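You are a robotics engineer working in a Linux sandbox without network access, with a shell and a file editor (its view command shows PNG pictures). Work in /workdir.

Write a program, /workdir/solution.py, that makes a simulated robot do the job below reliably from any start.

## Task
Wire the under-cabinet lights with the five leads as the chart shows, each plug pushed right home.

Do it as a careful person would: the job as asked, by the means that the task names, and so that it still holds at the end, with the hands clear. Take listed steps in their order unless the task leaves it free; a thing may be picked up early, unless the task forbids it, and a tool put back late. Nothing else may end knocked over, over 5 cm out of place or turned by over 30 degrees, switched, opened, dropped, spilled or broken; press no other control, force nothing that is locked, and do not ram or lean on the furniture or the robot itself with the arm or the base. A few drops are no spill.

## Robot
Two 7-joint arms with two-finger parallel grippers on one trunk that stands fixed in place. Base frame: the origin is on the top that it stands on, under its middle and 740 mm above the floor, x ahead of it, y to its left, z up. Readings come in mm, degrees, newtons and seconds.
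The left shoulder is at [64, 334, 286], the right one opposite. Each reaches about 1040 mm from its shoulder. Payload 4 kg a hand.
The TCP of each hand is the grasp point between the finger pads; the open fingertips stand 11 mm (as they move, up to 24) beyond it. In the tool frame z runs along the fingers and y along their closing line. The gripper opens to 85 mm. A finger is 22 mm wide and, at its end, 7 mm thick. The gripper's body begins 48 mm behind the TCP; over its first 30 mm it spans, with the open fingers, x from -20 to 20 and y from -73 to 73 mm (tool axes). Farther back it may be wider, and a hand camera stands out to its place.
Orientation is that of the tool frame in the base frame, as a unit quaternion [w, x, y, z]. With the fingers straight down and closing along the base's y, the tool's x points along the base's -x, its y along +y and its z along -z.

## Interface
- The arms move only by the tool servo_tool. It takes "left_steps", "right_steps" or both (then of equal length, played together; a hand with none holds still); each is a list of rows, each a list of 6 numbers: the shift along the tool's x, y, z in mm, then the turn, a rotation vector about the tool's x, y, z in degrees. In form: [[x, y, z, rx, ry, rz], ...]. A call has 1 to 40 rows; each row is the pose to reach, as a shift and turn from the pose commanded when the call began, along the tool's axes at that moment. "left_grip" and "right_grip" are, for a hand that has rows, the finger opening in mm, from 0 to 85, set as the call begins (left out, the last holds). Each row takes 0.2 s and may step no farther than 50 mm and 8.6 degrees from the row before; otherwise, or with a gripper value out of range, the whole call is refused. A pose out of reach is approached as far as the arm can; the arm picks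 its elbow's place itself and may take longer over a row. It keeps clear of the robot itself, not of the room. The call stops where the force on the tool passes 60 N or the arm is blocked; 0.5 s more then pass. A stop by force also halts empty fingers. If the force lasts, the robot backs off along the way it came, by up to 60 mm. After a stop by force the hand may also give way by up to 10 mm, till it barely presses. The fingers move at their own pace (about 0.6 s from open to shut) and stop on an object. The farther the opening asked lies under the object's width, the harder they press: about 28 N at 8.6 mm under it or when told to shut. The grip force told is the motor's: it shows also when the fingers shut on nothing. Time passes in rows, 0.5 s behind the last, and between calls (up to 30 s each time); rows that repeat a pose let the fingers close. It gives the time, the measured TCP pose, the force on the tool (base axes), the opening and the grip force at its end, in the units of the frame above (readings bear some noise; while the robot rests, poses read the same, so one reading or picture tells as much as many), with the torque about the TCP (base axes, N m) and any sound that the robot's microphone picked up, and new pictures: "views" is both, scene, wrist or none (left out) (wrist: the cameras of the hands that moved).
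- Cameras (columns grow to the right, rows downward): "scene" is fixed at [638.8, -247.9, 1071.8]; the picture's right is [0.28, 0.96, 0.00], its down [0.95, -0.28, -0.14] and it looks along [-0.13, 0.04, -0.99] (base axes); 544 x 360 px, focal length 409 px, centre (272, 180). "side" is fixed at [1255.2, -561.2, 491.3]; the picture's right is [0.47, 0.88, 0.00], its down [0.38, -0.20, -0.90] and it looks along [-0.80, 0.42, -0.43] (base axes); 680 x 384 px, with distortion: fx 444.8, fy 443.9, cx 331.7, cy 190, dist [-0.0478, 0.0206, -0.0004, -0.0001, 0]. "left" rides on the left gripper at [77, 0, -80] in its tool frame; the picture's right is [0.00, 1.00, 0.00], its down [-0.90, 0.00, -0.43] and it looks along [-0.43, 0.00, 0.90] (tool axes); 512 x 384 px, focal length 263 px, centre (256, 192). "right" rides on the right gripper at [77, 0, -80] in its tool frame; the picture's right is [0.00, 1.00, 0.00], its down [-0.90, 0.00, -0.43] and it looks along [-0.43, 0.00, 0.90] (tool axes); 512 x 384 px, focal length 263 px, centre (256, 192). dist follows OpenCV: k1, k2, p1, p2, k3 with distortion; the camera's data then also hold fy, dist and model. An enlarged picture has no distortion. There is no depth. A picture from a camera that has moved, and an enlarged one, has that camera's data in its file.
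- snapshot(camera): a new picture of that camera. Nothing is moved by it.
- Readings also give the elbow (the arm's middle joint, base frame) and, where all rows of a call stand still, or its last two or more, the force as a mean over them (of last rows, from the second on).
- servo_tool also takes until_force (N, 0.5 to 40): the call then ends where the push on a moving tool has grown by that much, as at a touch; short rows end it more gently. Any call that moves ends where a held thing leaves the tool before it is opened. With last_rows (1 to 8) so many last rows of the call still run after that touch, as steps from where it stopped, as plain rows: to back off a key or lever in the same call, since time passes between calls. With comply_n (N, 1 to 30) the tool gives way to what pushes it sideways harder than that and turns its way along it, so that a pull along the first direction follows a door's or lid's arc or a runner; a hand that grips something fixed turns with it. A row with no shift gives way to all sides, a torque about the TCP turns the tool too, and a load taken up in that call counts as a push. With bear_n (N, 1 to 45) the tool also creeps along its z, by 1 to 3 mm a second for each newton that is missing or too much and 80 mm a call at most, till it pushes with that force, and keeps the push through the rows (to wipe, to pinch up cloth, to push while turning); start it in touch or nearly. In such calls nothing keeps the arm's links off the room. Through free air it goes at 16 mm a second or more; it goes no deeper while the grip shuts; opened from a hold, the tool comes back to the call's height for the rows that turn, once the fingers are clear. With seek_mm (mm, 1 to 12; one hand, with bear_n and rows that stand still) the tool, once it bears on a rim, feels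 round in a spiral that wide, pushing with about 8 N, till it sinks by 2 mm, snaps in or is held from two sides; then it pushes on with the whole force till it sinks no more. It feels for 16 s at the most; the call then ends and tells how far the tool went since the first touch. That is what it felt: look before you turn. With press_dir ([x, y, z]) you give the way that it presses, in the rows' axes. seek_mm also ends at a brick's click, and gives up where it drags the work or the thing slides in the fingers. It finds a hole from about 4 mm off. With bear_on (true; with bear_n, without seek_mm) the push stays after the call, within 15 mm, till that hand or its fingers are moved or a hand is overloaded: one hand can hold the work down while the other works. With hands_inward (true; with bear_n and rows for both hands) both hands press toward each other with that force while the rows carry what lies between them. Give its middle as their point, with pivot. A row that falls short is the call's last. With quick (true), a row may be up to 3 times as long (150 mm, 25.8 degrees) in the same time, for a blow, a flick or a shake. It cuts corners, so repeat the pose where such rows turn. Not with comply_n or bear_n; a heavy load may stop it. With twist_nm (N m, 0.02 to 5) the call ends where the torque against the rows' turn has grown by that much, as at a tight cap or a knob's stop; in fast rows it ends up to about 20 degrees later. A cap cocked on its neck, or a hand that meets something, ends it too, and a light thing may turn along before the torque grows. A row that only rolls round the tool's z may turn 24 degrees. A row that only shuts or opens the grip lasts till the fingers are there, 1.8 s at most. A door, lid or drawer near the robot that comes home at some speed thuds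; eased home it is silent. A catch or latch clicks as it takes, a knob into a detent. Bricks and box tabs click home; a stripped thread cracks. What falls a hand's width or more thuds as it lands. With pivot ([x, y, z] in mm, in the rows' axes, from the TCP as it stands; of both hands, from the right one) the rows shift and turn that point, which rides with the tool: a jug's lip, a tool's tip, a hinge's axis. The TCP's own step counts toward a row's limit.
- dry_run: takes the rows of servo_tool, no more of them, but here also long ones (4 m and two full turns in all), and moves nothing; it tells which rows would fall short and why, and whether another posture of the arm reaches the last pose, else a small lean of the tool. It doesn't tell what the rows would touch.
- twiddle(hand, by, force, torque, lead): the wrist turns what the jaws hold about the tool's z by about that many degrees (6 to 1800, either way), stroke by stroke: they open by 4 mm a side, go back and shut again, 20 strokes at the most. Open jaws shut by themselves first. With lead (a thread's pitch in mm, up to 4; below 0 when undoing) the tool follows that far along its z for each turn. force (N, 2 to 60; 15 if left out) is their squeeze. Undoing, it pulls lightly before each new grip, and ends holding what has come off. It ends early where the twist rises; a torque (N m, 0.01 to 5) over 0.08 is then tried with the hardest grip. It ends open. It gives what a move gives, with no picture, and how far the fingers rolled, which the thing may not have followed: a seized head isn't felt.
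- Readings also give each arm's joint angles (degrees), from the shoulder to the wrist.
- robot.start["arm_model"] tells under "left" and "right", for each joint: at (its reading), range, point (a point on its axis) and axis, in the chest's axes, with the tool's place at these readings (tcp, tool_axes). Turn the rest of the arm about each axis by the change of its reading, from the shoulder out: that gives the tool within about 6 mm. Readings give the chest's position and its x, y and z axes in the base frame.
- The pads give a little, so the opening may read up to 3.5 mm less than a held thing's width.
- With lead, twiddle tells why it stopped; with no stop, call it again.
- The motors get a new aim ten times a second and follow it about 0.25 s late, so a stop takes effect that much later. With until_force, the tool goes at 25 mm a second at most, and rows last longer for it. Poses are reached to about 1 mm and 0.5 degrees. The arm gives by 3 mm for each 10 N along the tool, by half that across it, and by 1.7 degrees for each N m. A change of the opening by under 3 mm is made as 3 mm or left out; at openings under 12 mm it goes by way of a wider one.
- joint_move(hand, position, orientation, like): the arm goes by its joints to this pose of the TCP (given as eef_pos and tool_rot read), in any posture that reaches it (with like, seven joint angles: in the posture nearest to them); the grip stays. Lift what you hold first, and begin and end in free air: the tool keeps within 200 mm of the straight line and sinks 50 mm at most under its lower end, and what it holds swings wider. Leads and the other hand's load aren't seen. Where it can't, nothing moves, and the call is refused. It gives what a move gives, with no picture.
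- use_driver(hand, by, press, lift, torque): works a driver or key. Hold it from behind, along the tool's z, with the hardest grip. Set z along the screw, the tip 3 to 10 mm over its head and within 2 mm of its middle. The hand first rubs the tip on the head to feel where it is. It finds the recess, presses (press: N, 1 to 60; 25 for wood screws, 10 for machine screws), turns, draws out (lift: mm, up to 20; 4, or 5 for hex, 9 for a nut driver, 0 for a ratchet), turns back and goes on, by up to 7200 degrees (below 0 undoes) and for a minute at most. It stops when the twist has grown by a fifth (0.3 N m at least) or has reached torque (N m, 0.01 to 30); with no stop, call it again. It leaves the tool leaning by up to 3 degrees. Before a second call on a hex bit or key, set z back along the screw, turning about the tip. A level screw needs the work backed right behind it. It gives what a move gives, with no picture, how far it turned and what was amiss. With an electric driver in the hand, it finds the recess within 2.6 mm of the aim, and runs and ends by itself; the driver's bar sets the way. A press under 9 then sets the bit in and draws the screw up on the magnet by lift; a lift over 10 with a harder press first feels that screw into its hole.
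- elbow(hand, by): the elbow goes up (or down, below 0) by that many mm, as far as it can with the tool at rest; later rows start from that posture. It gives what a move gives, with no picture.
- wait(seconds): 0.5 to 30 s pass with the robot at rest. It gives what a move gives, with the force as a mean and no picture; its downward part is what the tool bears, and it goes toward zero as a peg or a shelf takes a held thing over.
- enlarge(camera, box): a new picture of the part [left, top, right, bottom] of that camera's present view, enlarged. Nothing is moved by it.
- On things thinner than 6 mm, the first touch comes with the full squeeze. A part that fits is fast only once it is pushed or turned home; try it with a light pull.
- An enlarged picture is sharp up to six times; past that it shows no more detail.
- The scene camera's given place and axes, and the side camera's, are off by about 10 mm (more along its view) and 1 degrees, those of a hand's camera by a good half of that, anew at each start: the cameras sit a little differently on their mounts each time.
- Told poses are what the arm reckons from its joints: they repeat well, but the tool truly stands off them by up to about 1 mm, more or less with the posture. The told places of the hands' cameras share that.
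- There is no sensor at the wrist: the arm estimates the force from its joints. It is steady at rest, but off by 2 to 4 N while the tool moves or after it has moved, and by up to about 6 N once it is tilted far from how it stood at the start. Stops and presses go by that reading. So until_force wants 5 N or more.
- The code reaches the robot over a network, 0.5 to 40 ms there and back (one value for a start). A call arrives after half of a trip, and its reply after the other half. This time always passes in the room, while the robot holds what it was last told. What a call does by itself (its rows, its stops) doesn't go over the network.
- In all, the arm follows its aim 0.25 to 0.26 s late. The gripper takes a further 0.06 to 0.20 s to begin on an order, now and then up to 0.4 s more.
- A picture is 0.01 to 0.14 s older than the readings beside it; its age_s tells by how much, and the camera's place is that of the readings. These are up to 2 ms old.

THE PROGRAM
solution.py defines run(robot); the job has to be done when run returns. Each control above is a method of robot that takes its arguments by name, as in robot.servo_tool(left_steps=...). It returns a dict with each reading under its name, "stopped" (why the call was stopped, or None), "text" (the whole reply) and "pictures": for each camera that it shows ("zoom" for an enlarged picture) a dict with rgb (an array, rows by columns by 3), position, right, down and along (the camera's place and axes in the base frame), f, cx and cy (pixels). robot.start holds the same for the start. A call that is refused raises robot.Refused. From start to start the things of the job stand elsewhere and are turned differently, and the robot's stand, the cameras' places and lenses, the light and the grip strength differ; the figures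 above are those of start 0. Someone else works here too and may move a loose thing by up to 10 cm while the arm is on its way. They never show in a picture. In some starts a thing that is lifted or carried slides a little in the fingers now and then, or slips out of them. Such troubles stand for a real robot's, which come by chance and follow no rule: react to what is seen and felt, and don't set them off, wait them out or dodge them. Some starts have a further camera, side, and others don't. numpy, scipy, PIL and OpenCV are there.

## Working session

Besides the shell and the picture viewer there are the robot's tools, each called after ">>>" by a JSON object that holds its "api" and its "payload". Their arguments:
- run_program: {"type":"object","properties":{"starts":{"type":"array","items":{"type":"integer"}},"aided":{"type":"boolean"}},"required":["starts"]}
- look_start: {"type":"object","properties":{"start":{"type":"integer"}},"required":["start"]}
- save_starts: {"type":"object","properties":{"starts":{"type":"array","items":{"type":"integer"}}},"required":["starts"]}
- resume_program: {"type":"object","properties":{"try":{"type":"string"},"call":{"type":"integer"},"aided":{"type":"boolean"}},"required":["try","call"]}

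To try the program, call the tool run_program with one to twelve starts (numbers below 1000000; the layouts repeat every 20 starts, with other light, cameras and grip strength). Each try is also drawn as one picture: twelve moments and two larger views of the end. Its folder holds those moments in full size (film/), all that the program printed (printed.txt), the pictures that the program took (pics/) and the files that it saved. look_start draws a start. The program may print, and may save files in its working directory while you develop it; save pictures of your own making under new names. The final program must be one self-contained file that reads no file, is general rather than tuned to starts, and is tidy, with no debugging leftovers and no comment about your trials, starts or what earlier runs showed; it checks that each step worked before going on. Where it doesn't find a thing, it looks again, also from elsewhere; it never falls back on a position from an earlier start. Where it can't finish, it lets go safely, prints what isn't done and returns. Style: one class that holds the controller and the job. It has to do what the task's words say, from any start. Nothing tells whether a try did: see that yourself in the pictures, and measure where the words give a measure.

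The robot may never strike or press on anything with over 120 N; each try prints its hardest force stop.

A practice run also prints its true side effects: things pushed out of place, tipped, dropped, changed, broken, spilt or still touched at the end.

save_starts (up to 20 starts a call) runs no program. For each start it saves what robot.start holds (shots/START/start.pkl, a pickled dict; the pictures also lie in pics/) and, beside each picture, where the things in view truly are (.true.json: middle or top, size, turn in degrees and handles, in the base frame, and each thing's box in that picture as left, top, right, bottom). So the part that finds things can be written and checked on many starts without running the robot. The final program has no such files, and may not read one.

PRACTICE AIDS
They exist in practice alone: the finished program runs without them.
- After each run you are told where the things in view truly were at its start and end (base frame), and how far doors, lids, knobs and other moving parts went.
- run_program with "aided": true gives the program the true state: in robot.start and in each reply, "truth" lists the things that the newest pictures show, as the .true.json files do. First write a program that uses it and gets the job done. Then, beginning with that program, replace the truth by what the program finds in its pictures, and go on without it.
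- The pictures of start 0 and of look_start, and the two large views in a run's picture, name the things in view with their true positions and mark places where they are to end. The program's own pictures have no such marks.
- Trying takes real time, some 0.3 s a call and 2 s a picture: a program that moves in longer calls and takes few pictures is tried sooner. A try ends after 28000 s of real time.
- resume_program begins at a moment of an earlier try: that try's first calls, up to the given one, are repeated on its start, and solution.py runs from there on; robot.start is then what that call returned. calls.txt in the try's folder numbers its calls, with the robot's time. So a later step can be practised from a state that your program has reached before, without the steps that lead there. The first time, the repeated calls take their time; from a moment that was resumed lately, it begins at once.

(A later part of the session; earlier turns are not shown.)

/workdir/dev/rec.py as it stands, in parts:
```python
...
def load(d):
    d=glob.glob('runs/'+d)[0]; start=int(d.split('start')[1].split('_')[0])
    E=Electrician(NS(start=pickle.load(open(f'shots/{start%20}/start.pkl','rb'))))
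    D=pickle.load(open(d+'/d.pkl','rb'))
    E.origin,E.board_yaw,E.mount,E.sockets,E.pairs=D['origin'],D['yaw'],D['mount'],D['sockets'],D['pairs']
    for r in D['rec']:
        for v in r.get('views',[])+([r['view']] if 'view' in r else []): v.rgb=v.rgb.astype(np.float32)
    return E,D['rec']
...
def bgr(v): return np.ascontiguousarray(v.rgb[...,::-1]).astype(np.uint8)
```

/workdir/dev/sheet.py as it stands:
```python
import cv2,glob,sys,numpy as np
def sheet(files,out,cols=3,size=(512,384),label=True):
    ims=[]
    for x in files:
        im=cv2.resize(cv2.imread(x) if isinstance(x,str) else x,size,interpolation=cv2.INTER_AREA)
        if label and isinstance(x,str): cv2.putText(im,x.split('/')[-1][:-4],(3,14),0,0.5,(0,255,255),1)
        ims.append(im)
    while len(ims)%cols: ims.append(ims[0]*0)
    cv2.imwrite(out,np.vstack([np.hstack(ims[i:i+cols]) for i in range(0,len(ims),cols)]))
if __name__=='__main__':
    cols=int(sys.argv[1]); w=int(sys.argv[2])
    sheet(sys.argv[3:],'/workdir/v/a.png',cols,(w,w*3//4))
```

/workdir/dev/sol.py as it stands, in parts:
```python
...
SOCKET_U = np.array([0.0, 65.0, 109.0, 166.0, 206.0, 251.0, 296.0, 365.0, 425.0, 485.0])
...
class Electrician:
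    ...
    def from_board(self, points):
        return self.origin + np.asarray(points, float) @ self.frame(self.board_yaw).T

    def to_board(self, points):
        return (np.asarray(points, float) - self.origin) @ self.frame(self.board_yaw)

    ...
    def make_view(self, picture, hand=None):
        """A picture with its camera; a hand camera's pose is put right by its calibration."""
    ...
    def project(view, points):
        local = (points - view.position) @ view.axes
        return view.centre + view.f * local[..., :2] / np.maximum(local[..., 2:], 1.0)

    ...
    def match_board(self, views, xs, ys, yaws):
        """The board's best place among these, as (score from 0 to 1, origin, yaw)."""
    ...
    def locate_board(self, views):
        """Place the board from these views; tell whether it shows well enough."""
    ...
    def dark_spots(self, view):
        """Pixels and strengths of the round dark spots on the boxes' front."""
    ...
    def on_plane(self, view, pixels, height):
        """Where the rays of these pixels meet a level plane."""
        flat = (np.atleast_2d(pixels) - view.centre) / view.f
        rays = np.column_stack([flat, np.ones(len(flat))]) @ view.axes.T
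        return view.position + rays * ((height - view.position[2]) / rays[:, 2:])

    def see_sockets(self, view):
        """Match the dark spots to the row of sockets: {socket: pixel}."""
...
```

```bash
cd /workdir && cat src/55_cords.py src/60_survey.py src/70_hands.py
```

```text
    # ------------------------------------------------------------------ cords in pictures

    def cord_evidence(self, plan, colour, plugs):
        """From 0 to 1 for each pixel: whether the middle of a cord of this colour may lie there."""
        tint = {name: cv2.GaussianBlur(image, (0, 0), 1.3 / plan.scale)
                for name, image in plan.tint.items()}
        evidence = np.clip(tint.pop(colour) / 0.8, 0, 1)
        evidence = np.maximum.reduce([evidence, *(0.6 * image for image in tint.values())])
        evidence[~plan.shown] = 0.6
        for plug in plugs:
            evidence[self.cover(plan, plug.position, plug.yaw)] = 0.5
        return evidence

    def cord_start(self, plan, plug):
        """The pixel where a plug's cord begins, and the angle at which it runs in the picture."""
        tail, onward = self.project(plan, plug.position + np.outer((TAIL, TAIL - 5), self.level(plug.yaw)))
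        return np.r_[tail, np.radians(self.bearing(onward - tail))]

    def follow_cord(self, plan, evidence, plug, others):
        """Beam search for the smoothest cord of the right length from a plug to each other one.

        Returns {index in others: (cost, pixels along the cord)}.
        """
        stride, length = 4.0, CORD_LENGTH[plug.colour]
        bends = np.radians([0, -3, 3, -7, 7, -12, 12, -19, 19])
        ends = np.array([self.cord_start(plan, other) for other in others])
        states, costs = self.cord_start(plan, plug)[None], np.zeros(1)
        trail, best = [(states, None)], {}
        for count in range(1, int(1.15 * length / stride)):
            parents = np.repeat(np.arange(len(states)), len(bends))
            bend = np.tile(bends, len(states))
            angle = states[parents, 2] + bend
            step = stride / plan.scale * np.column_stack([np.cos(angle), np.sin(angle)])
            spots = states[parents, :2] + step
            seen = self.sample(evidence, np.stack([spots, spots - step / 2])).mean(axis=0)
            costs = costs[parents] + 3.0 * (1 - seen) ** 1.5 + 0.5 * (bend / np.radians(12)) ** 2
            order = np.argsort(costs)
            order = order[costs[order] < costs.min() + 30]
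            cells = np.round(np.column_stack([spots * plan.scale / 1.5, angle / 0.1])[order]).astype(int)
            _, first = np.unique(cells @ (1, 4096, 4096 ** 2), return_index=True)
            keep = order[np.sort(first)[:2000]]
            states, costs = np.column_stack([spots, angle])[keep], costs[keep]
            trail.append((states, parents[keep]))
            stretch = count * stride / length - 1
            for k, end in enumerate(ends if stretch > -0.3 else ()):
                gap = np.linalg.norm(states[:, :2] - end[:2], axis=1) * plan.scale
                kink = self.wrap(np.degrees(states[:, 2] - end[2]) + 180)
                total = costs + (gap / 2.5) ** 2 + (kink / 20) ** 2 + 12 * np.log1p((stretch / 0.05) ** 2)
                if total.min() < best.get(k, (CORD_COST,))[0]:
                    best[k] = (total.min(), count, total.argmin())
        cords = {}
        for k, (cost, count, index) in best.items():
            pixels = []
            for states, parents in trail[count::-1]:
                pixels.append(states[index, :2])
                index = parents[index] if parents is not None else None
            cords[k] = (float(cost), np.array(pixels[::-1]))
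        return cords

    @classmethod
    def matchings(cls, items):
        """Every way to pair these off."""
        if not items:
            yield ()
        for k in range(1, len(items)):
            for rest in cls.matchings(items[1:k] + items[k + 1:]):
                yield ((items[0], items[k]), *rest)

    def counterpart(self, socket):
        """The socket that the chart joins to this one."""
        return next(sum(pair) - socket for _, *pair in self.pairs if socket in pair)

    def trace_cords(self, plan, plugs, ends):
        """The best cord between each two of these ends, as {(i, k): (cost, pixels)}."""
        evidence = self.cord_evidence(plan, ends[0].colour, plugs)
        unwired = [k for k, end in enumerate(ends)
                   if end.socket is None or self.counterpart(end.socket) not in self.seated]
        cords = {}
        for i in unwired:
            others = [k for k in unwired if k != i]
            found = self.follow_cord(plan, evidence, ends[i], [ends[k] for k in others])
            for k, (cost, pixels) in found.items():
                if cost < cords.get((i, others[k]), (np.inf,))[0]:
                    cords[i, others[k]], cords[others[k], i] = (cost, pixels), (cost, pixels[::-1])
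        return cords

    def recall(self, ends):
        """What earlier looks hold against each matching of these ends; most plugs stay put."""
        orders = range(len(ends))
        if ends[0].colour not in self.beliefs:
            def apart(i, k):
                return (np.linalg.norm(ends[i].position - ends[k].position) / 40
                        + abs(self.wrap(ends[i].yaw - ends[k].yaw)) / 15)
            return {m: sum(apart(*pair) for pair in m) for m in self.matchings(tuple(orders))}
        places, doubts = self.beliefs[ends[0].colour]
        moved = np.linalg.norm(np.array(places)[:, None] - [end.position for end in ends], axis=2)
        unlikely = 10 * np.clip(moved / 8 - 0.5, 0, 1) + moved / 8
        recalled = {}
        for order in itertools.permutations(orders):
            motion = unlikely[orders, order].sum()
            for matching, doubt in doubts.items():
                now = tuple(sorted(tuple(sorted((order[i], order[k]))) for i, k in matching))
                recalled[now] = min(recalled.get(now, np.inf), motion + doubt)
        return recalled

    def link_plugs(self, plan, plugs, colour):
        """Give each plug of a colour its partner and cord; return what tells against each matching."""
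        ends = [plug for plug in plugs if plug.colour == colour]
        cords = self.trace_cords(plan, plugs, ends)

        def cost(i, k):
            wanted = [self.counterpart(ends[n].socket) for n in (i, k) if ends[n].socket is not None]
            if len(wanted) == 2 or any(socket in self.seated for socket in wanted):
                return 0.0 if ends[k].socket is not None and wanted[0] == ends[k].socket else 1e4
            return cords.get((i, k), (CORD_COST,))[0]

        doubts = {matching: doubt + sum(cost(*pair) for pair in matching)
                  for matching, doubt in self.recall(ends).items()}
        best = min(doubts, key=doubts.get)
        doubts = {matching: doubt - doubts[best] for matching, doubt in doubts.items()}
        for i, k in (*best, *(pair[::-1] for pair in best)):
            ends[i].partner = ends[k]
            ends[i].cord = self.on_plane(plan, cords[i, k][1], CORD_RADIUS) if (i, k) in cords else None
            ends[i].certainty = min((doubt for matching, doubt in doubts.items()
                                     if (min(i, k), max(i, k)) not in matching), default=np.inf)
        return doubts

    def remember(self, plug, place):
        """Keep what is known of the pairs for the next look, with a plug gone to a new place."""
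        places = [place if end is plug else end.position
                  for end in self.plugs if end.colour == plug.colour]
        self.beliefs[plug.colour] = places, self.doubts[plug.colour]

    # ------------------------------------------------------------------ the leads from above

    def survey_views(self, hand, u=250.0, v=-290.0, height=500.0, swing=0.0):
        """Enlarged pictures, all from one place, that together show the bench before the board."""
        self.take_turn(hand)
        for lower in range(0, 200, 20):
            eye = self.from_board((u, v, height - lower))
            pose = self.within_reach(hand, self.camera_pose(hand, eye, self.inward + swing, 2),
                                     self.from_board((u, v / 2, 0)), 14)
            if pose:
                break
        else:
            raise Setback(f"the {hand} hand can't look down on the leads")
        self.travel(hand, pose, grip=OPEN)
        rows, columns = self.robot.start["pictures"][hand]["rgb"].shape[:2]
        width, depth = columns // 3 + 6, rows // 3 + 4
        return [self.look(hand, (left, top, left + width, top + depth))
                for top in (0, int(0.58 * rows) - depth)
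                for left in (0, (columns - width) // 2, columns - width)]

    def sockets_for(self, colour):
        return [socket for name, *pair in self.pairs if name == colour for socket in pair]

    def seated_plug(self, socket):
        return SimpleNamespace(colour=self.seated[socket], position=self.seat(socket),
                               yaw=self.inward, score=1.0, socket=socket)

    def survey(self):
        """Find all plugs and link them by their cords, looking from elsewhere if need be."""
        hand = self.bench_hands()[0]
        for u, v, height, swing in ((250, -290, 500, 0), (400, -260, 440, 0), (100, -260, 440, 0),
                                    (300, -330, 420, 15)):
            plan = self.plan_view(self.survey_views(hand, u, v, height, swing), BENCH, 1.0)
            plugs = [self.seated_plug(socket) for socket in self.seated]
            for colour in CORD_LENGTH:
                count = sum(socket not in self.seated for socket in self.sockets_for(colour))
                plugs += self.loose_plugs(plan, colour, count)
            if len(plugs) == len(SOCKET_U):
                self.doubts = {colour: self.link_plugs(plan, plugs, colour) for colour in CORD_LENGTH}
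                self.plan, self.plugs = plan, plugs
                return
        raise Setback("not all plugs are to be seen")

    # ------------------------------------------------------------------ handling a plug

    def grasp_pose(self, hand, position, yaw, flip, most=0, height=GRIP_Z):
        """The tool pose that takes a lying plug, leaning by no more than most, or None."""
        point = (position - GRIP_BEHIND * self.level(yaw)) * (1, 1, 0)
        upright = (point + UP * height, self.tool_axes(yaw + 180 * flip))
        pose = self.within_reach(hand, upright, point + UP * HALF_WIDTH, most)
        if pose is None:
            return None
        sag = np.abs(pose[1][2, :2]) @ (FINGER_HALF_WIDTH - 2, OPEN / 2 + FINGER_THICKNESS - 2)
        return pose[0] - pose[1][:, 2] * sag, pose[1]

    @staticmethod
    def hold_of(pose, position, axes):
        """A plug's pose in the tool frame."""
        return pose[1].T @ (position - pose[0]), pose[1].T @ axes

    def holding(self, hold, position, yaw):
        """The tool pose that keeps a held plug level at this place."""
        axes = self.frame(yaw) @ hold[1].T
        return position - axes @ hold[0], axes

    def home_pose(self, hand, hold, socket):
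        """The tool pose with the held plug home in a socket, rolled as the arm needs, or None."""
        seat = self.seat(socket, hand)
        return self.within_reach(hand, self.holding(hold, seat, self.inward), seat, 16,
                                 self.level(self.inward))

    @staticmethod
    def shifted(pose, shift):
        return pose[0] + shift, pose[1]

    def backed(self, pose, distance):
        """The pose drawn back along its fingers."""
        return self.shifted(pose, -distance * pose[1][:, 2])

    def close_view(self, hand, position):
        """A fine plan view round a place that the hand hovers over."""
        u, v, _ = self.to_board(position)
        return self.plan_view([self.look_at(hand, position, 2.2)], (u - 70, u + 70, v - 70, v + 70), 0.33)

    def look_closely(self, hand, plug, flip, most):
        """Hover over a plug and find it exactly: returns it and the view."""
        for _ in range(2):
            pose = self.grasp_pose(hand, plug.position, plug.yaw, flip, most)
            if pose is None:
                break
            self.travel(hand, self.backed(pose, HOVER_Z - GRIP_Z), grip=OPEN, clearance=HOVER_Z, within=4.0)
            plan = self.close_view(hand, plug.position)
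            seen = self.fit_plug(plan, plug.colour, plug.position, plug.yaw + np.arange(-16, 17, 8),
                                 9.0, (1.2, 2.4))
            seen = self.refine_plug(plan, seen)
            if seen.score < PLUG_SCORE:
                raise Setback(f"the {plug.colour} plug is no longer where it was")
            if np.linalg.norm(seen.position - plug.position) < 8:
                return seen, plan
            plug = seen
        raise Setback(f"the {plug.colour} plug is not in reach")

    def clutter(self, plan, plug, margin=1.5):
        """Square millimetres of other things where the fingers come down beside a plug."""
        along = np.arange(-FINGER_HALF_WIDTH - margin, FINGER_HALF_WIDTH + margin) - GRIP_BEHIND
        side = np.arange(HALF_WIDTH, OPEN / 2 + FINGER_THICKNESS + margin)
        points = self.grid(along, np.r_[-side, side], CORD_RADIUS - HALF_WIDTH)
        things = np.maximum.reduce(list(plan.tint.values())) > 0.6
        things &= plan.bench & ~self.cover(plan, plug.position, plug.yaw, 2.0)
        pixels = self.project(plan, plug.position + points @ self.frame(plug.yaw).T)
        return float(self.sample(things.astype(np.float32), pixels).sum())

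    def fingers_fit(self, position, yaw, ignore=None):
        """Whether open fingers round this place clear the board and all other plugs."""
        extent = (FINGER_HALF_WIDTH + 1.5, OPEN / 2 + FINGER_THICKNESS + 1.5)
        fingers = position + self.grid(*(np.linspace(-e, e, 9) for e in extent), 0) @ self.frame(yaw).T
        u, v, _ = self.to_board(fingers).T
        if np.any((v > -1) & (u > BOARD[0] - 2) & (u < BOARD[1] + 2)):
            return False
        for other in self.plugs:
            x, y, _ = ((fingers - other.position) @ self.frame(other.yaw)).T
            if other is not ignore and np.any((x > TAIL + 3) & (x < PIN_TIP) & (abs(y) < HALF_WIDTH)):
                return False
        return True

    def pick(self, hand, known, flip, most=0):
        """Take a lying plug and lift it; returns its pose in the tool frame."""
        plug, plan = self.look_closely(hand, known, flip, most + 2)
        height = HIGH_GRIP_Z if self.clutter(plan, plug) > 8 else GRIP_Z
        pose = self.grasp_pose(hand, plug.position, plug.yaw, flip, most + 2, height)
        if pose is None or not self.fingers_fit(plug.position - GRIP_BEHIND * self.level(plug.yaw),
                                                plug.yaw, known):
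            raise Setback(f"the fingers can't get at the {plug.colour} plug")
        self.move(hand, self.backed(pose, HOVER_Z - GRIP_Z), straight=True, within=1.6)
        for _ in range(2):
            touched = self.feel(hand, pose, 10)
            if not touched:
                break
        if self.miss(hand, pose)[0] > 3:
            raise Setback(f"the fingers don't get down round the {plug.colour} plug")
        self.grip(hand, 0)
        if abs(self.opening(hand) - 2 * HALF_WIDTH) > 1.5:
            raise Setback(f"the fingers shut on {self.opening(hand):.0f} mm, not on a plug")
        position, axes = self.hold_of(self.measured(hand), plug.position, self.frame(plug.yaw))
        pitch = np.degrees(np.arcsin(axes[2, 0]))
        axes = self.tool_axes(0).T @ self.frame(180 * flip, -pitch)
        hold = position * (1, 0, 1), axes
        self.after_grip(hand, hold)
        self.move(hand, self.shifted(pose, UP * (CARRY_Z - HALF_WIDTH)), step=12, straight=True)
        return hold

    def after_grip(self, hand, hold):
        pass

    def let_go(self, hand):
        """Open the fingers where they are, and draw them out upward."""
        self.grip(hand, OPEN)
        self.move(hand, self.backed(self.command[hand], 45), step=15, straight=True)

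    def snapped(self):
        return any("snap" in sound or "click" in sound for sound in self.sounds)

    def push(self, hand, force):
        """Push the held plug on toward its socket; tell whether it has snapped home."""
        self.feel(hand, self.shifted(self.command[hand], (16 + 0.7 * force) * self.level(self.inward)), force, 2.0)
        return self.snapped()

    def seek(self, hand, hold):
        """Feel round for the hole with the pin, then set the plug straight in it."""
        axes = self.command[hand][1]
        pin = hold[0] + hold[1] @ (PIN_TIP - 2, 0, 0)
        self.servo(hand, [self.command[hand]] * 2, bear_n=10, seek_mm=7,
                   press_dir=(axes.T @ self.level(self.inward)).tolist())
        position, turned = self.measured(hand)
        self.move(hand, (position + turned @ pin - axes @ pin, axes), straight=True)

    def insert(self, hand, hold, socket):
        """Bring the held plug before a socket and push it home."""
        inward = self.level(self.inward)
        home = self.home_pose(hand, hold, socket)
        if home is None:
            raise Setback("the socket is out of reach")
        pin = PIN_TIP - BODY_END
        outside = self.shifted(home, -(pin + 14) * inward)
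        before = self.shifted(home, -(pin + 4) * inward)
        self.move(hand, self.shifted(outside, UP * (CARRY_Z - SOCKET_Z)), step=20, straight=True, within=5)
        self.move(hand, outside, before, step=6, straight=True, within=1.6)
        self.before_push(hand, hold, socket)
        self.move(hand, self.shifted(before, 0.8 * (before[0] - self.measured(hand)[0])), straight=True)
        self.sounds = []
        self.home = home
        if self.push(hand, 8) or self.push(hand, 20):
            return
        if (self.measured(hand)[0] - home[0]) @ inward < 3 - pin:
            self.seek(hand, hold)
        if self.snapped() or any(self.push(hand, force) for force in (22, 31, 40)):
            return
        raise Setback("the plug does not go home")

    def before_push(self, hand, hold, socket):
        pass

    def put_down(self, hand, hold, position, yaw):
        level = self.holding(hold, position + UP * 0.5, yaw)
        pose = self.within_reach(hand, level, position, 10, self.level(yaw)) or level
        self.move(hand, self.shifted(pose, UP * (CARRY_Z - HALF_WIDTH)), step=20, straight=True)
        self.feel(hand, pose, 8)
        self.let_go(hand)
```

```bash
cd /workdir && cat src/80_job.py dev/x_job.py dev/x_push.py dev/rec.py dev/anom.py dev/build.sh dev/t45.py dev/base.py; ls runs
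```

```text
    # ------------------------------------------------------------------ the job

    def loop_of(self, colour, first, second):
        """Roughly where a lead's cord lies between two sockets, as points on the bench."""
        span = abs(SOCKET_U[second] - SOCKET_U[first])
        depth = (CORD_LENGTH[colour] - span) / 2 + 0.2 * span
        angles = np.linspace(0, np.pi, 40)
        u = np.mean(SOCKET_U[[first, second]]) + max(span, 75) / 2 * np.cos(angles)
        v = TAIL - BODY_END - depth * np.sin(angles).clip(0) ** 0.7
        return self.from_board(np.column_stack([u, v, 0 * u]))

    def tasks(self):
        """What might be done next, as (cost, plug, socket, its turn on the way)."""
        for plug in self.plugs:
            if plug.socket is None and plug.partner.socket is not None:
                socket = self.counterpart(plug.partner.socket)
                turn = self.wrap(self.inward - plug.yaw)
                if plug.partner.cord is not None:
                    runs = np.diff(plug.partner.cord, axis=0)
                    swept = np.sum(self.wrap(np.diff([self.bearing(run) for run in runs])))
                    wanted = 180.0 * np.sign(socket - plug.partner.socket) - swept
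                    turn += 360 * round((wanted - turn) / 360)
                yield -1000.0, plug, socket, turn
            elif plug.socket is None:
                others = [other for other in self.plugs
                          if other.socket is None and other is not plug and other is not plug.partner]
                for colour, *pair in self.pairs:
                    if colour != plug.colour or any(socket in self.seated for socket in pair):
                        continue
                    loop = self.loop_of(colour, *pair)
                    gaps = [np.linalg.norm((loop - other.position)[:, :2], axis=1).min() for other in others]
                    covering = sum(np.exp(-(gap / 35) ** 2) for gap in gaps)
                    on_left = self.to_board(plug.position)[0] < self.to_board(plug.partner.position)[0]
                    socket, last = sorted(pair, reverse=not on_left)
                    ways = [np.linalg.norm(self.seat(s) - p.position)
                            for s, p in ((socket, plug), (last, plug.partner))]
                    crossing = np.linalg.norm(self.seat(socket) - plug.partner.position) < ways[0]
                    cost = (0.15 * sum(ways) + 60 * covering + 40 * crossing
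                            + min(60, self.clutter(self.plan, plug))
                            + 200 * (not self.fingers_fit(plug.position, plug.yaw, plug)))
                    yield cost, plug, socket, self.wrap(self.inward - plug.yaw)

    def lean_of(self, pose):
        return np.degrees(np.arccos(np.clip(-pose[1][2, 2], -1, 1)))

    def ways(self, position, yaw, socket, turn):
        """The ways to put a lying plug into a socket in one go, as (cost, hand, flip, poses)."""
        for hand, flip in itertools.product(self.sockets, (False, True)):
            grasp = self.grasp_pose(hand, position, yaw, flip)
            home = grasp and self.home_pose(hand, self.hold_of(grasp, position, self.frame(yaw)), socket)
            if home:
                a, b = self.arm_coordinates(hand, grasp), self.arm_coordinates(hand, home)
                coiled = abs(b[1] + b[3] - a[1] - a[3] - turn) > 180
                cost = 3 * self.lean_of(home) + 20 * flip + 150 * coiled + 15 * self.bench_hands().index(hand)
                yield cost, hand, flip, [self.backed(grasp, HOVER_Z), grasp, home]

    def free_spot(self, hand, plug, socket):
        """A clear place nearby from where the plug can go into its socket, as (position, yaw)."""
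        things = (np.maximum.reduce(list(self.plan.tint.values())) > 0.6) | ~self.plan.bench
        things &= ~self.cover(self.plan, plug.position, plug.yaw, 3.0)
        room = cv2.distanceTransform((~things).astype(np.uint8), cv2.DIST_L2, 5) * self.plan.scale
        spots = self.from_board(self.grid(np.arange(-60, 560, 10), np.arange(-200, -49, 10), HALF_WIDTH))
        room = self.sample(room, self.project(self.plan, spots * (1, 1, 0))).ravel()
        spots = spots.reshape(-1, 3)
        costs = (0.3 * np.linalg.norm(spots - plug.position, axis=1) - 6 * np.minimum(room, 36)
                 + 0.2 * np.linalg.norm(spots - self.seat(socket), axis=1))
        for spot in spots[np.argsort(costs)]:
            if plug.partner.socket is not None and np.linalg.norm(
                    spot - plug.partner.position) > 0.75 * CORD_LENGTH[plug.colour]:
                continue
            near = [spot + 25 * self.level(a) for a in range(0, 360, 90)]
            if all(self.grasp_pose(hand, p, self.inward, False) or self.grasp_pose(hand, p, self.inward, True)
                   for p in near) and any(self.ways(spot, self.inward, socket, 0)):
                return spot, self.inward
        return None

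    def fetch(self, plug, socket):
        """Lay a plug where it can be taken upright."""
        options = []
        for hand, flip in itertools.product(self.sockets, (False, True)):
            grasp = self.grasp_pose(hand, plug.position, plug.yaw, flip, 30)
            if grasp:
                options.append((self.lean_of(grasp) + 3 * flip, hand, flip, grasp))
        for _, hand, flip, grasp in sorted(options, key=lambda option: option[0]):
            spot = self.free_spot(hand, plug, socket)
            if spot is None:
                continue
            hold = self.hold_of(grasp, plug.position, self.frame(plug.yaw))
            self.take_turn(hand)
            if self.feasible(hand, [self.backed(grasp, HOVER_Z), grasp]):
                hold = self.pick(hand, plug, flip, 30)
                self.put_down(hand, hold, *spot)
                self.remember(plug, spot[0])
                return
        raise Setback(f"a {plug.colour} plug is out of reach")

    def step(self):
        """Look at the bench and put one plug in, or bring it nearer."""
        self.survey()
        options = []
        for cost, plug, socket, turn in self.tasks():
            options += [(cost + way[0], plug, socket, way[1:])
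                        for way in self.ways(plug.position, plug.yaw, socket, turn)]
            options.append((cost + 120, plug, socket, None))
        for _, plug, socket, way in sorted(options, key=lambda option: option[0]):
            if way is None:
                self.fetch(plug, socket)
                return
            hand, flip, poses = way
            self.take_turn(hand)
            if self.feasible(hand, poses):
                hold = self.pick(hand, plug, flip)
                try:
                    self.insert(hand, hold, socket)
                except Setback:
                    if self.opening(hand) > 3:
                        self.move(hand, self.shifted(self.command[hand], -22 * self.level(self.inward)),
                                  step=4, straight=True)
                        self.put_down(hand, hold, *self.free_spot(hand, plug, socket))
                    raise
                self.let_go(hand)
                self.seated[socket] = plug.colour
                self.remember(plug, self.seat(socket))
                return

    def prepare(self):
        self.find_board()
        views = [view for hand in reversed(self.bench_hands()) for view in self.calibrate(hand)]
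        self.pairs = [("red", DRIVER_OUT, SENSOR_IN), ("black", SENSOR_OUT, CONTROLLER_IN)]
        self.pairs += [("white", *pair) for pair in self.read_names(views)]

    def work(self):
        self.prepare()
        for _ in range(18):
            if len(self.seated) == len(SOCKET_U):
                break
            try:
                self.step()
            except Setback as setback:
                print(setback)
                for hand in HANDS:
                    if self.measured(hand)[0][2] < 100:
                        self.let_go(hand)
        for hand in HANDS:
            self.park(hand)

import pickle,copy
class Spy:
    def __init__(s,r): s.r=r; s.start=r.start; s.Refused=r.Refused; s.truth=r.start.get('truth'); s.n=0; s.log=open('log.txt','w')
    def __getattr__(s,name):
        def f(**k):
            o=getattr(s.r,name)(**k); s.n+=1
            if o.get('truth'): s.truth=o['truth']
            ex=[l.replace(": the force on the tool changed by as much as was asked; the commanded pose now lies on the row's line, as far along as the tool got",' F') for l in o['text'].split('\n') if not l.startswith(('left_','right_','chest','right joints','left joints','time'))]
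            h='left' if 'left_steps' in k else 'right'
            if name in('servo_tool','dry_run'): print('   #',s.n,name[:5],h,len(k[h+'_steps']),{a:b for a,b in k.items() if 'steps' not in a},o.get(h+'_eef_pos'),o.get(h+'_wrist_force'),o.get(h+'_gripper_width'),ex,file=s.log,flush=True)
            return o
        return f
def slim(v):
    v=copy.copy(v); v.rgb=v.rgb.astype(np.uint8); return v
class Dbg(Electrician):
    def __init__(s,r): super().__init__(r); s.rec=[]
    def say(s,*a): print(*a,file=s.robot.log,flush=True)
    def tplugs(s): return [t for t in (s.robot.truth or []) if 'plug' in t['name']]
    def near(s,p):
        T=s.tplugs()
        return min(T,key=lambda t:np.linalg.norm(t['centre']-p)) if T else None
    def survey_views(s,*a):
        v=super().survey_views(*a); s.robot.snapshot(camera='scene')
        s.rec.append(dict(kind='survey',views=[slim(x) for x in v],truth=s.robot.truth,seated=dict(s.seated),n=s.robot.n)); return v
    def survey(s):
        super().survey()
        T=s.tplugs(); idx=lambda p:int(np.argmin([np.linalg.norm(x['centre']-p.position) for x in T]))
        ok=len(T)==10 and all(idx(p)//2==idx(p.partner)//2 for p in s.plugs)
        s.say('SURVEY',s.robot.n,'pairs ok',ok,'margin',round(min(9999,min(p.certainty for p in s.plugs))),'min score',round(min(p.score for p in s.plugs),2))
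    def look_at(s,*a):
        s.lastview=super().look_at(*a); return s.lastview
    def look_closely(s,hand,plug,flip,most):
        p,plan=super().look_closely(hand,plug,flip,most); t=s.near(p.position)
        s.rec.append(dict(kind='hover',view=slim(s.lastview),plug=(p.colour,p.position,p.yaw),truth=t,n=s.robot.n))
        if t: s.say('HOVER',s.robot.n,hand,p.colour,'flip',flip,'most',most,s.to_board(p.position).round(),round(s.wrap(p.yaw-s.inward)),'score %.2f'%p.score,'err',(s.frame(p.yaw).T@(p.position-t['centre'])).round(1),round(s.wrap(p.yaw-t['yaw']-90)),'tilt',t['tilt'],'clutter',round(s.clutter(plan,p)))
        s.colour=p.colour
        return p,plan
    def inhand(s,hand,hold,tag):
        P,R=s.measured(hand); w=P+R@hold[0]
        v=s.look(hand,(171,170,341,298)); t=s.near(w)
        s.rec.append(dict(kind='hand',tag=tag,view=slim(v),hold=hold,tool=(P,R),truth=t,colour=s.colour,n=s.robot.n))
        if t:
            A=R@hold[1]; s.say('HAND',s.robot.n,tag,'true-model',(A.T@(t['centre']-w)).round(1),'dyaw',round(s.wrap(t['yaw']+90-s.bearing(A[:,0]))),'tilt',t['tilt'],'w',s.opening(hand))
    def pick(s,hand,*a):
        hold=super().pick(hand,*a); s.inhand(hand,hold,'lift'); return hold
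    def before_push(s,hand,hold,socket): s.inhand(hand,hold,'pre')
    def where(s,hand):
        d=s.frame(s.inward).T@(s.measured(hand)[0]-s.home[0])+(10,0,0); return 'depth/side/up %s ang %.1f'%(d.round(1),s.miss(hand,s.home)[1])
    def push(s,hand,force):
        r=super().push(hand,force); s.say('PUSH',force,r,s.where(hand)); return r
    def seek(s,hand,hold):
        super().seek(hand,hold); s.say('SEEK',s.where(hand))
    def after_grip(s,hand,hold): s.inhand(hand,hold,'grip')
    def insert(s,hand,hold,socket):
        s.say('INSERT',socket); super().insert(hand,hold,socket)
    def put_down(s,hand,hold,p,yaw):
        s.say('PUT',s.to_board(p).round()); super().put_down(hand,hold,p,yaw)
    def step(s):
        try: super().step()
        except Setback as e: s.say('SETBACK',e); raise
def run(robot):
    E=Dbg(Spy(robot))
    try: E.work()
    finally: pickle.dump(dict(origin=E.origin,yaw=E.board_yaw,mount=E.mount,sockets=E.sockets,pairs=E.pairs,rec=E.rec),open('d.pkl','wb'))
    robot.snapshot(camera='scene'); print('seated',sorted(E.seated),round(E.state['time']))

def run(robot):
    E=Electrician.__new__(Electrician); E.robot=robot; E.state=robot.start; E.sounds=[]
    E.command={h:E.measured(h) for h in HANDS}; h='left'; inward=np.array([0,1.,0])
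    P0,R0=E.measured(h); j0=np.array(E.state[h+'_joint angles']); print(P0,j0)
    def rep(tag):
        P,R=E.measured(h); T=[t for t in robot.snapshot(camera=h).get('truth',[]) if t['name']=='red plug' and t['centre'][2]>20]
        print(tag,(P-P0).round(1),Rotation.from_matrix(R@R0.T).as_rotvec(degrees=True).round(1),'F',E.force(h),E.state[h+'_wrist_torque'],'dj',(np.array(E.state[h+'_joint angles'])-j0).round(1),E.sounds,[(t['centre'],t['tilt'],t['yaw']) for t in T],(E.state['stopped'] or '')[:60])
    for d in (10,14,18,22,26,30,34,38,42):
        c=E.command[h][0]; g=P0+d*inward
        E.servo(h,[(c+(g-c)*t,R0) for t in (.25,.5,.75,1,1,1)]); rep(d)
        if E.sounds or E.state['stopped']: break
import sys,pickle,glob,numpy as np,cv2
sys.path.insert(0,'dev')
from sol import *
from sheet import sheet
from types import SimpleNamespace as NS
def load(d):
    d=glob.glob('runs/'+d)[0]; start=int(d.split('start')[1].split('_')[0])
    E=Electrician(NS(start=pickle.load(open(f'shots/{start%20}/start.pkl','rb'))))
    D=pickle.load(open(d+'/d.pkl','rb'))
    E.origin,E.board_yaw,E.mount,E.sockets,E.pairs=D['origin'],D['yaw'],D['mount'],D['sockets'],D['pairs']
    for r in D['rec']:
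        for v in r.get('views',[])+([r['view']] if 'view' in r else []): v.rgb=v.rgb.astype(np.float32)
    return E,D['rec']
def mosaic(E,views,box=(-170,690,-340,40),scale=1.0):
    P=E.from_board(E.grid(np.arange(box[0],box[1],scale),np.arange(box[3],box[2],-scale),0))
    M=np.zeros((*P.shape[:2],3),np.float32)
    for v in views:
        rgb,seen=E.rectify(v,P); M[seen]=rgb[seen]
    return np.ascontiguousarray(M[...,::-1]).astype(np.uint8)
def bgr(v): return np.ascontiguousarray(v.rgb[...,::-1]).astype(np.uint8)
import sys,glob,re,numpy as np
for d in sorted(glob.glob('runs/'+sys.argv[1])):
    print('==',d); L=open(d+'/log.txt').read().split('\n'); last=None; ctx=''
    for l in L:
        show=False
        if l.startswith('HAND'):
            v=np.array(re.search(r'\[(.*?)\]',l).group(1).split(),float); w=l.split()
            show=abs(v[0])>2.5 or abs(v[1])>1.5 or abs(v[2])>1.3 or abs(float(w[-3])-90)>2 or abs(float(w[-5]))>2
        elif l.startswith('SURVEY'): show='False' in l or int(l.split('margin ')[1].split()[0])<12
        elif l.startswith(('SEEK','SETBACK','PUT','NOTE')): show=True
        elif l.startswith('PUSH'): show=not l.startswith(('PUSH 8','PUSH 20 True'))
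        elif l.startswith(('HOVER','INSERT')): ctx=l[:75] if l.startswith('HOVER') else ctx+' > '+l
        elif '#' in l: show=('heard' in l and 'snap' not in l) or ('stopped' in l and ') F' not in l)
        if show:
            if ctx!=last: print(' ',ctx); last=ctx
            print('     ',l[:170] if '#' not in l else l[:12]+l[l.find("['"):][:200])
#!/bin/bash
cd /workdir; cat src/*.py > dev/sol.py
if [ -n "$1" ]; then cat dev/sol.py dev/$1.py > solution.py; fi
from rec import *
import json
def pic(f):
    j=json.load(open(f[:-4]+'.json')); j['rgb']=cv2.imread(f)[...,::-1]; return j
E,R=load('012_start45'); print(E.origin,E.board_yaw,E.mount)
d='runs/012_start45/pics/'
P={n:pic(d+f'000_{n}.png') for n in ('scene','left','right')}; print(P['scene'].keys())
for k in P.values():
    if 'cx' not in k: k.update(k.get('camera',{}))
V=[E.make_view(P[n]) for n in P]
xs,ys=np.arange(-200.0, 1201, 10),np.arange(-800.0, 801, 10)
print(E.match_board(V,xs,ys,range(0,360,4))); print(E.locate_board(V),E.origin,E.board_yaw)
f=sorted(glob.glob(d+'*right.png'))[1]; v=E.make_view(pic(f)); print(f,E.locate_board([v]),E.origin,E.board_yaw)
w,b=E.board_evidence([v],np.arange(100,1000,2.),np.arange(-300,300,2.))
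a=np.hstack([cv2.resize(cv2.imread(f),(400,300)),(np.dstack([b,w*0,w])*255).astype(np.uint8)[::-1]])
E,R=load('012_start40'); h=[r for r in R if r['kind']=='hover' and r['n']==62][0]
u,v,_=E.to_board(h['plug'][1]); plan=E.plan_view([h['view']],(u-50,u+50,v-50,v+50),1/3)
t=np.dstack([plan.tint['black']*255]*3).astype(np.uint8); t[~plan.shown]=(80,0,0)
for p in E.outline(plan,h['plug'][1],E.frame(h['plug'][2]))[0]: cv2.circle(t,tuple(np.round(p).astype(int)),1,(0,0,255))
cv2.imwrite('v/a.png',np.hstack([a,t[:300,:300],mosaic(E,[h['view']],(u-50,u+50,v-50,v+50),1/3)[:300,:300]]))
import numpy as np, cv2, pickle, time
from scipy.spatial.transform import Rotation as Rot

def q2R(q): return Rot.from_quat([q[1],q[2],q[3],q[0]]).as_matrix()
def rv(v): return Rot.from_rotvec(np.radians(v)).as_matrix()
def down(yaw, pitch=0, roll=0):
    R0=np.diag([-1.,1,-1])
    return rv([0,0,yaw])@rv([roll,0,0])@rv([0,-pitch,0])@R0
def extra(r): return [l for l in r['text'].split('\n') if not l.startswith(('left_','right_','chest','right joints','left joints'))]
class Dev:
    def __init__(s,robot):
        s.r=robot; s.last=robot.start; s.cmd={h:s.pose(h) for h in ('left','right')}
    def pose(s,h): return np.array(s.last[h+'_eef_pos'],float), q2R(s.last[h+'_tool_rot'])
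    def row(s,h,p,R):
        p0,R0=s.cmd[h]
        return np.r_[R0.T@(np.array(p,float)-p0),np.degrees(Rot.from_matrix(R0.T@R).as_rotvec())]
    def go(s,h,p,R=None,step=40,turn=8,grip=None,hold=0,**kw):
        if R is None: R=s.cmd[h][1]
        x=s.row(h,p,R)
        n=int(max(1,np.ceil(np.linalg.norm(x[:3])/step),np.ceil(np.linalg.norm(x[3:])/turn)))
        rows=[list(x*(i+1)/n) for i in range(n)]
        rows+= [rows[-1]]*hold
        a={h+'_steps':[[float(x) for x in r] for r in rows]}
        if grip is not None: a[h+'_grip']=grip
        s.last=s.r.servo_tool(**a,**kw)
        p1,R1=s.pose(h); s.cmd[h]=(np.array(p,float),R)
        if s.last['stopped'] or 'bear_n' in kw: s.cmd[h]=(p1,R)
        print('go',np.round(p,1),'->',p1,'ang',np.round(np.degrees(Rot.from_matrix(R1.T@R).magnitude()),2),'F',s.last[h+'_wrist_force'],'w',s.last[h+'_gripper_width'],extra(s.last))
        return s.last
    def save(s,name,r):
        pickle.dump({k:v for k,v in r.items()},open(name+'.pkl','wb'))
def tr(r,near=None):
    for t in r.get('truth',[]):
        if 'plug' in t['name'] and (near is None or np.linalg.norm(np.array(t['centre'])-near)<40): print('   ',t['name'],t['centre'],t['yaw'],t['tilt'],t['foot_top_z'])
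002_start3
003_start0
004_start0
005_start0
006_start0
007_start4
007_start6
007_start7
007_start9
008_start20
008_start21
008_start22
008_start23
008_start24
008_start25
008_start26
008_start27
008_start28
008_start29
009_start30
009_start31
009_start32
009_start33
009_start34
009_start35
009_start36
009_start37
009_start38
009_start39
010_start29
011_start24
011_start29
012_start40
012_start41
012_start42
012_start43
012_start45
012_start47
013_start42
```

View /workdir/v/a.png

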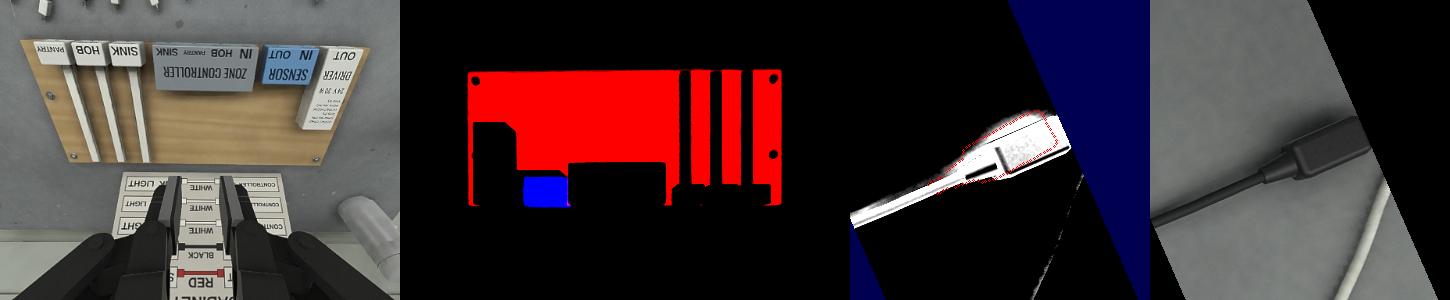

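```bash
cd /workdir && ls runs/012_start45/pics | head -50; cat runs/012_start45/printed.txt | tail -20; cat runs/012_start45/log.txt | tail -30; cat runs/012_start45/pics/000_left.json | head -40
```

```text
000_left.json
000_left.png
000_right.json
000_right.png
000_scene.json
000_scene.png
000_side.json
000_side.png
005_right.json
005_right.png
009_left.json
009_left.png
012_left.json
012_left.png
014_left.json
014_left.png
017_left.json
017_left.png
019_left.json
019_left.png
022_left.json
022_left.png
Traceback (most recent call last):
  File "solution.py", line 1273, in run
    try: E.work()
         ~~~~~~^^
  File "solution.py", line 1197, in work
    self.prepare()
    ~~~~~~~~~~~~^^
  File "solution.py", line 1192, in prepare
    views = [view for hand in reversed(self.bench_hands()) for view in self.calibrate(hand)]
                                                                       ~~~~~~~~~~~~~~^^^^^^
  File "solution.py", line 551, in calibrate
    raise Setback(f"the {hand} camera does not make out the sockets")
<run_path>.Setback: the left camera does not make out the sockets
   # 1 servo left 14 {} [330.2, 140.6, 429.8] [0.8, 0.3, -0.1] 85.0 []
   # 2 servo right 24 {'right_grip': 23.0} [513.2, -208.1, 356.9] [-1.3, 0.1, 0.2] 22.8 []
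   # 3 servo right 16 {'right_grip': 23.0} [542.9, -67.4, 361.2] [0.5, 0.0, 0.3] 22.8 []
   # 5 servo right 23 {} [224.7, -615.8, 430.3] [0.8, 0.4, -0.6] 22.8 []
   # 6 servo left 13 {'left_grip': 23.0} [533.7, -108.9, 114.5] [0.5, -0.4, 0.4] 22.8 []
   # 8 servo left 8 {'left_grip': 23.0} [620.7, -112.1, 147.1] [-0.4, -0.6, -0.2] 22.8 []
   # 10 servo left 13 {'left_grip': 23.0} [454.3, -118.6, 141.4] [1.3, -2.0, 0.4] 22.8 []
   # 12 servo left 11 {'left_grip': 23.0} [360.6, -128.0, 115.3] [1.3, -1.1, 0.7] 22.8 []
   # 14 servo left 9 {'left_grip': 23.0} [400.8, -108.7, 109.6] [1.4, -0.3, 0.4] 22.8 []
   # 16 servo left 12 {'left_grip': 23.0} [498.7, -123.2, 123.8] [1.5, -0.4, 0.7] 22.8 []
{"position": [381.5, -17.9, 459.5], "right": [-0.0001, 1.0, 0.0005], "down": [0.9023, -0.0001, 0.4312], "along": [0.4312, 0.0006, -0.9023], "f": 262.6, "cx": 256.0, "cy": 192.0, "age_s": 0.05}
```

```bash
cd /workdir && cat > dev/t45.py <<'EOF'
from rec import *
import json
def pic(f):
    j=json.load(open(f[:-4]+'.json')); j['rgb']=cv2.imread(f)[...,::-1]; return j
E,R=load('012_start45'); print(E.origin,E.board_yaw)
d='runs/012_start45/pics/'
P={n:pic(d+f'000_{n}.png') for n in ('scene','left','right')}
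V=[E.make_view(P[n]) for n in P]
xs,ys=np.arange(-200.0, 1201, 10),np.arange(-800.0, 801, 10)
o,y=E.origin,E.board_yaw
print(E.match_board(V,xs,ys,range(0,360,4))); print(E.locate_board(V),E.origin,E.board_yaw)
E.origin,E.board_yaw=o,y
print(open(d+'005_right.json').read())
ims=[]
for f in sorted(glob.glob(d+'*left.png'))[1:]:
    v=E.make_view(pic(f),'left'); s=E.dark_spots(v); print(f[-12:],len(s),E.to_board(E.on_plane(v,s[:,:2],33))[:,:2].round().tolist() if len(s) else '',list(E.see_sockets(v)))
    im=bgr(v)
    for p in E.project(v,E.from_board([(u,0,33) for u in SOCKET_U])): cv2.circle(im,tuple(np.round(p).astype(int)),4,(0,0,255))
    for p in s: cv2.circle(im,tuple(np.round(p[:2]).astype(int)),6,(0,255,0))
    ims.append(im[:260])
cv2.imwrite('v/a.png',np.vstack([np.hstack(ims[:3]),np.hstack(ims[3:6])]))
EOF
python3 dev/t45.py; cat runs/012_start45/calls.txt | head -8; python3 -c "
import json;print(json.load(open('shots/5/pics/000_scene.true.json')))" | head -c 900
```

```text
[ 303.18741114 -114.13286081    0.        ] 0.5
(0.61516273021698, array([ 295., -115.,    0.]), 0.0)
True [ 298.6178434  -112.36709121    0.        ] 1.5
{"position": [544.7, -155.7, 429.9], "right": [-0.9997, -0.0242, -0.0], "down": [-0.0203, 0.8337, 0.5518], "along": [-0.0134, 0.5517, -0.8339], "f": 262.6, "cx": 256.0, "cy": 192.0, "age_s": 0.041}
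009_left.png 7 [[394.0, -5.0], [375.0, 1.0], [296.0, 1.0], [194.0, 2.0], [245.0, 2.0], [149.0, 2.0], [143.0, 19.0]] []
012_left.png 6 [[450.0, -2.0], [496.0, 1.0], [429.0, 1.0], [362.0, 2.0], [286.0, 2.0], [237.0, 3.0]] []
014_left.png 6 [[257.0, 1.0], [207.0, 1.0], [162.0, 2.0], [51.0, 2.0], [99.0, 2.0], [-20.0, 3.0]] []
017_left.png 5 [[222.0, 4.0], [-14.0, 5.0], [60.0, 5.0], [110.0, 5.0], [176.0, 4.0]] []
019_left.png 4 [[169.0, 2.0], [54.0, 3.0], [104.0, 3.0], [-20.0, 3.0]] []
022_left.png 8 [[455.0, -7.0], [452.0, 2.0], [383.0, 3.0], [252.0, 3.0], [304.0, 3.0], [201.0, 4.0], [156.0, 4.0], [92.0, 5.0]] []
1 4.0 s servo_tool
2 9.3 s servo_tool
3 13.0 s servo_tool
4 13.0 s snapshot
5 18.7 s servo_tool
6 22.1 s servo_tool
7 22.1 s snapshot
8 24.2 s servo_tool
{'time_s': 0.0, 'things': [{'name': 'red lead', 'centre': [210.0, -336.0, 3.0], 'corners': [[221.0, -264.0, 7.0], [167.0, -367.0, 2.0], [204.0, -386.0, 2.0], [266.0, -290.0, 7.0]], 'top_z': 7.0, 'box': [163, 77, 207, 103]}, {'name': 'red plug', 'centre': [231.0, -247.0, 7.0], 'size': [13.0, 13.0, 44.0], 'yaw': -30.0, 'tilt': 90, 'foot_top_z': [0.0, 13.0], 'box': [207, 84, 223, 91]}, {'name': 'red plug', 'centre': [276.0, -273.0, 7.0], 'size': [13.0, 13.0, 44.0], 'yaw': -30.0, 'tilt': 90, 'foot_top_z': [0.0, 13.0], 'box': [202, 101, 217, 108]}, {'name': 'black lead', 'centre': [353.0, -283.0, 3.0], 'corners': [[340.0, -212.0, 7.0], [326.0, -329.0, 2.0], [362.0, -339.0, 2.0], [391.0, -221.0, 7.0]], 'top_z': 7.0, 'box': [191, 119, 238, 143]}, {'name': 'black plug', 'centre': [343.0, -192.0, 7.0], 'size': [13.0, 13.0, 44.0], 'yaw': -11.0, 'tilt': 90, 'foot_top_z': [0.0, 13.0], 'box': [236, 1
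```

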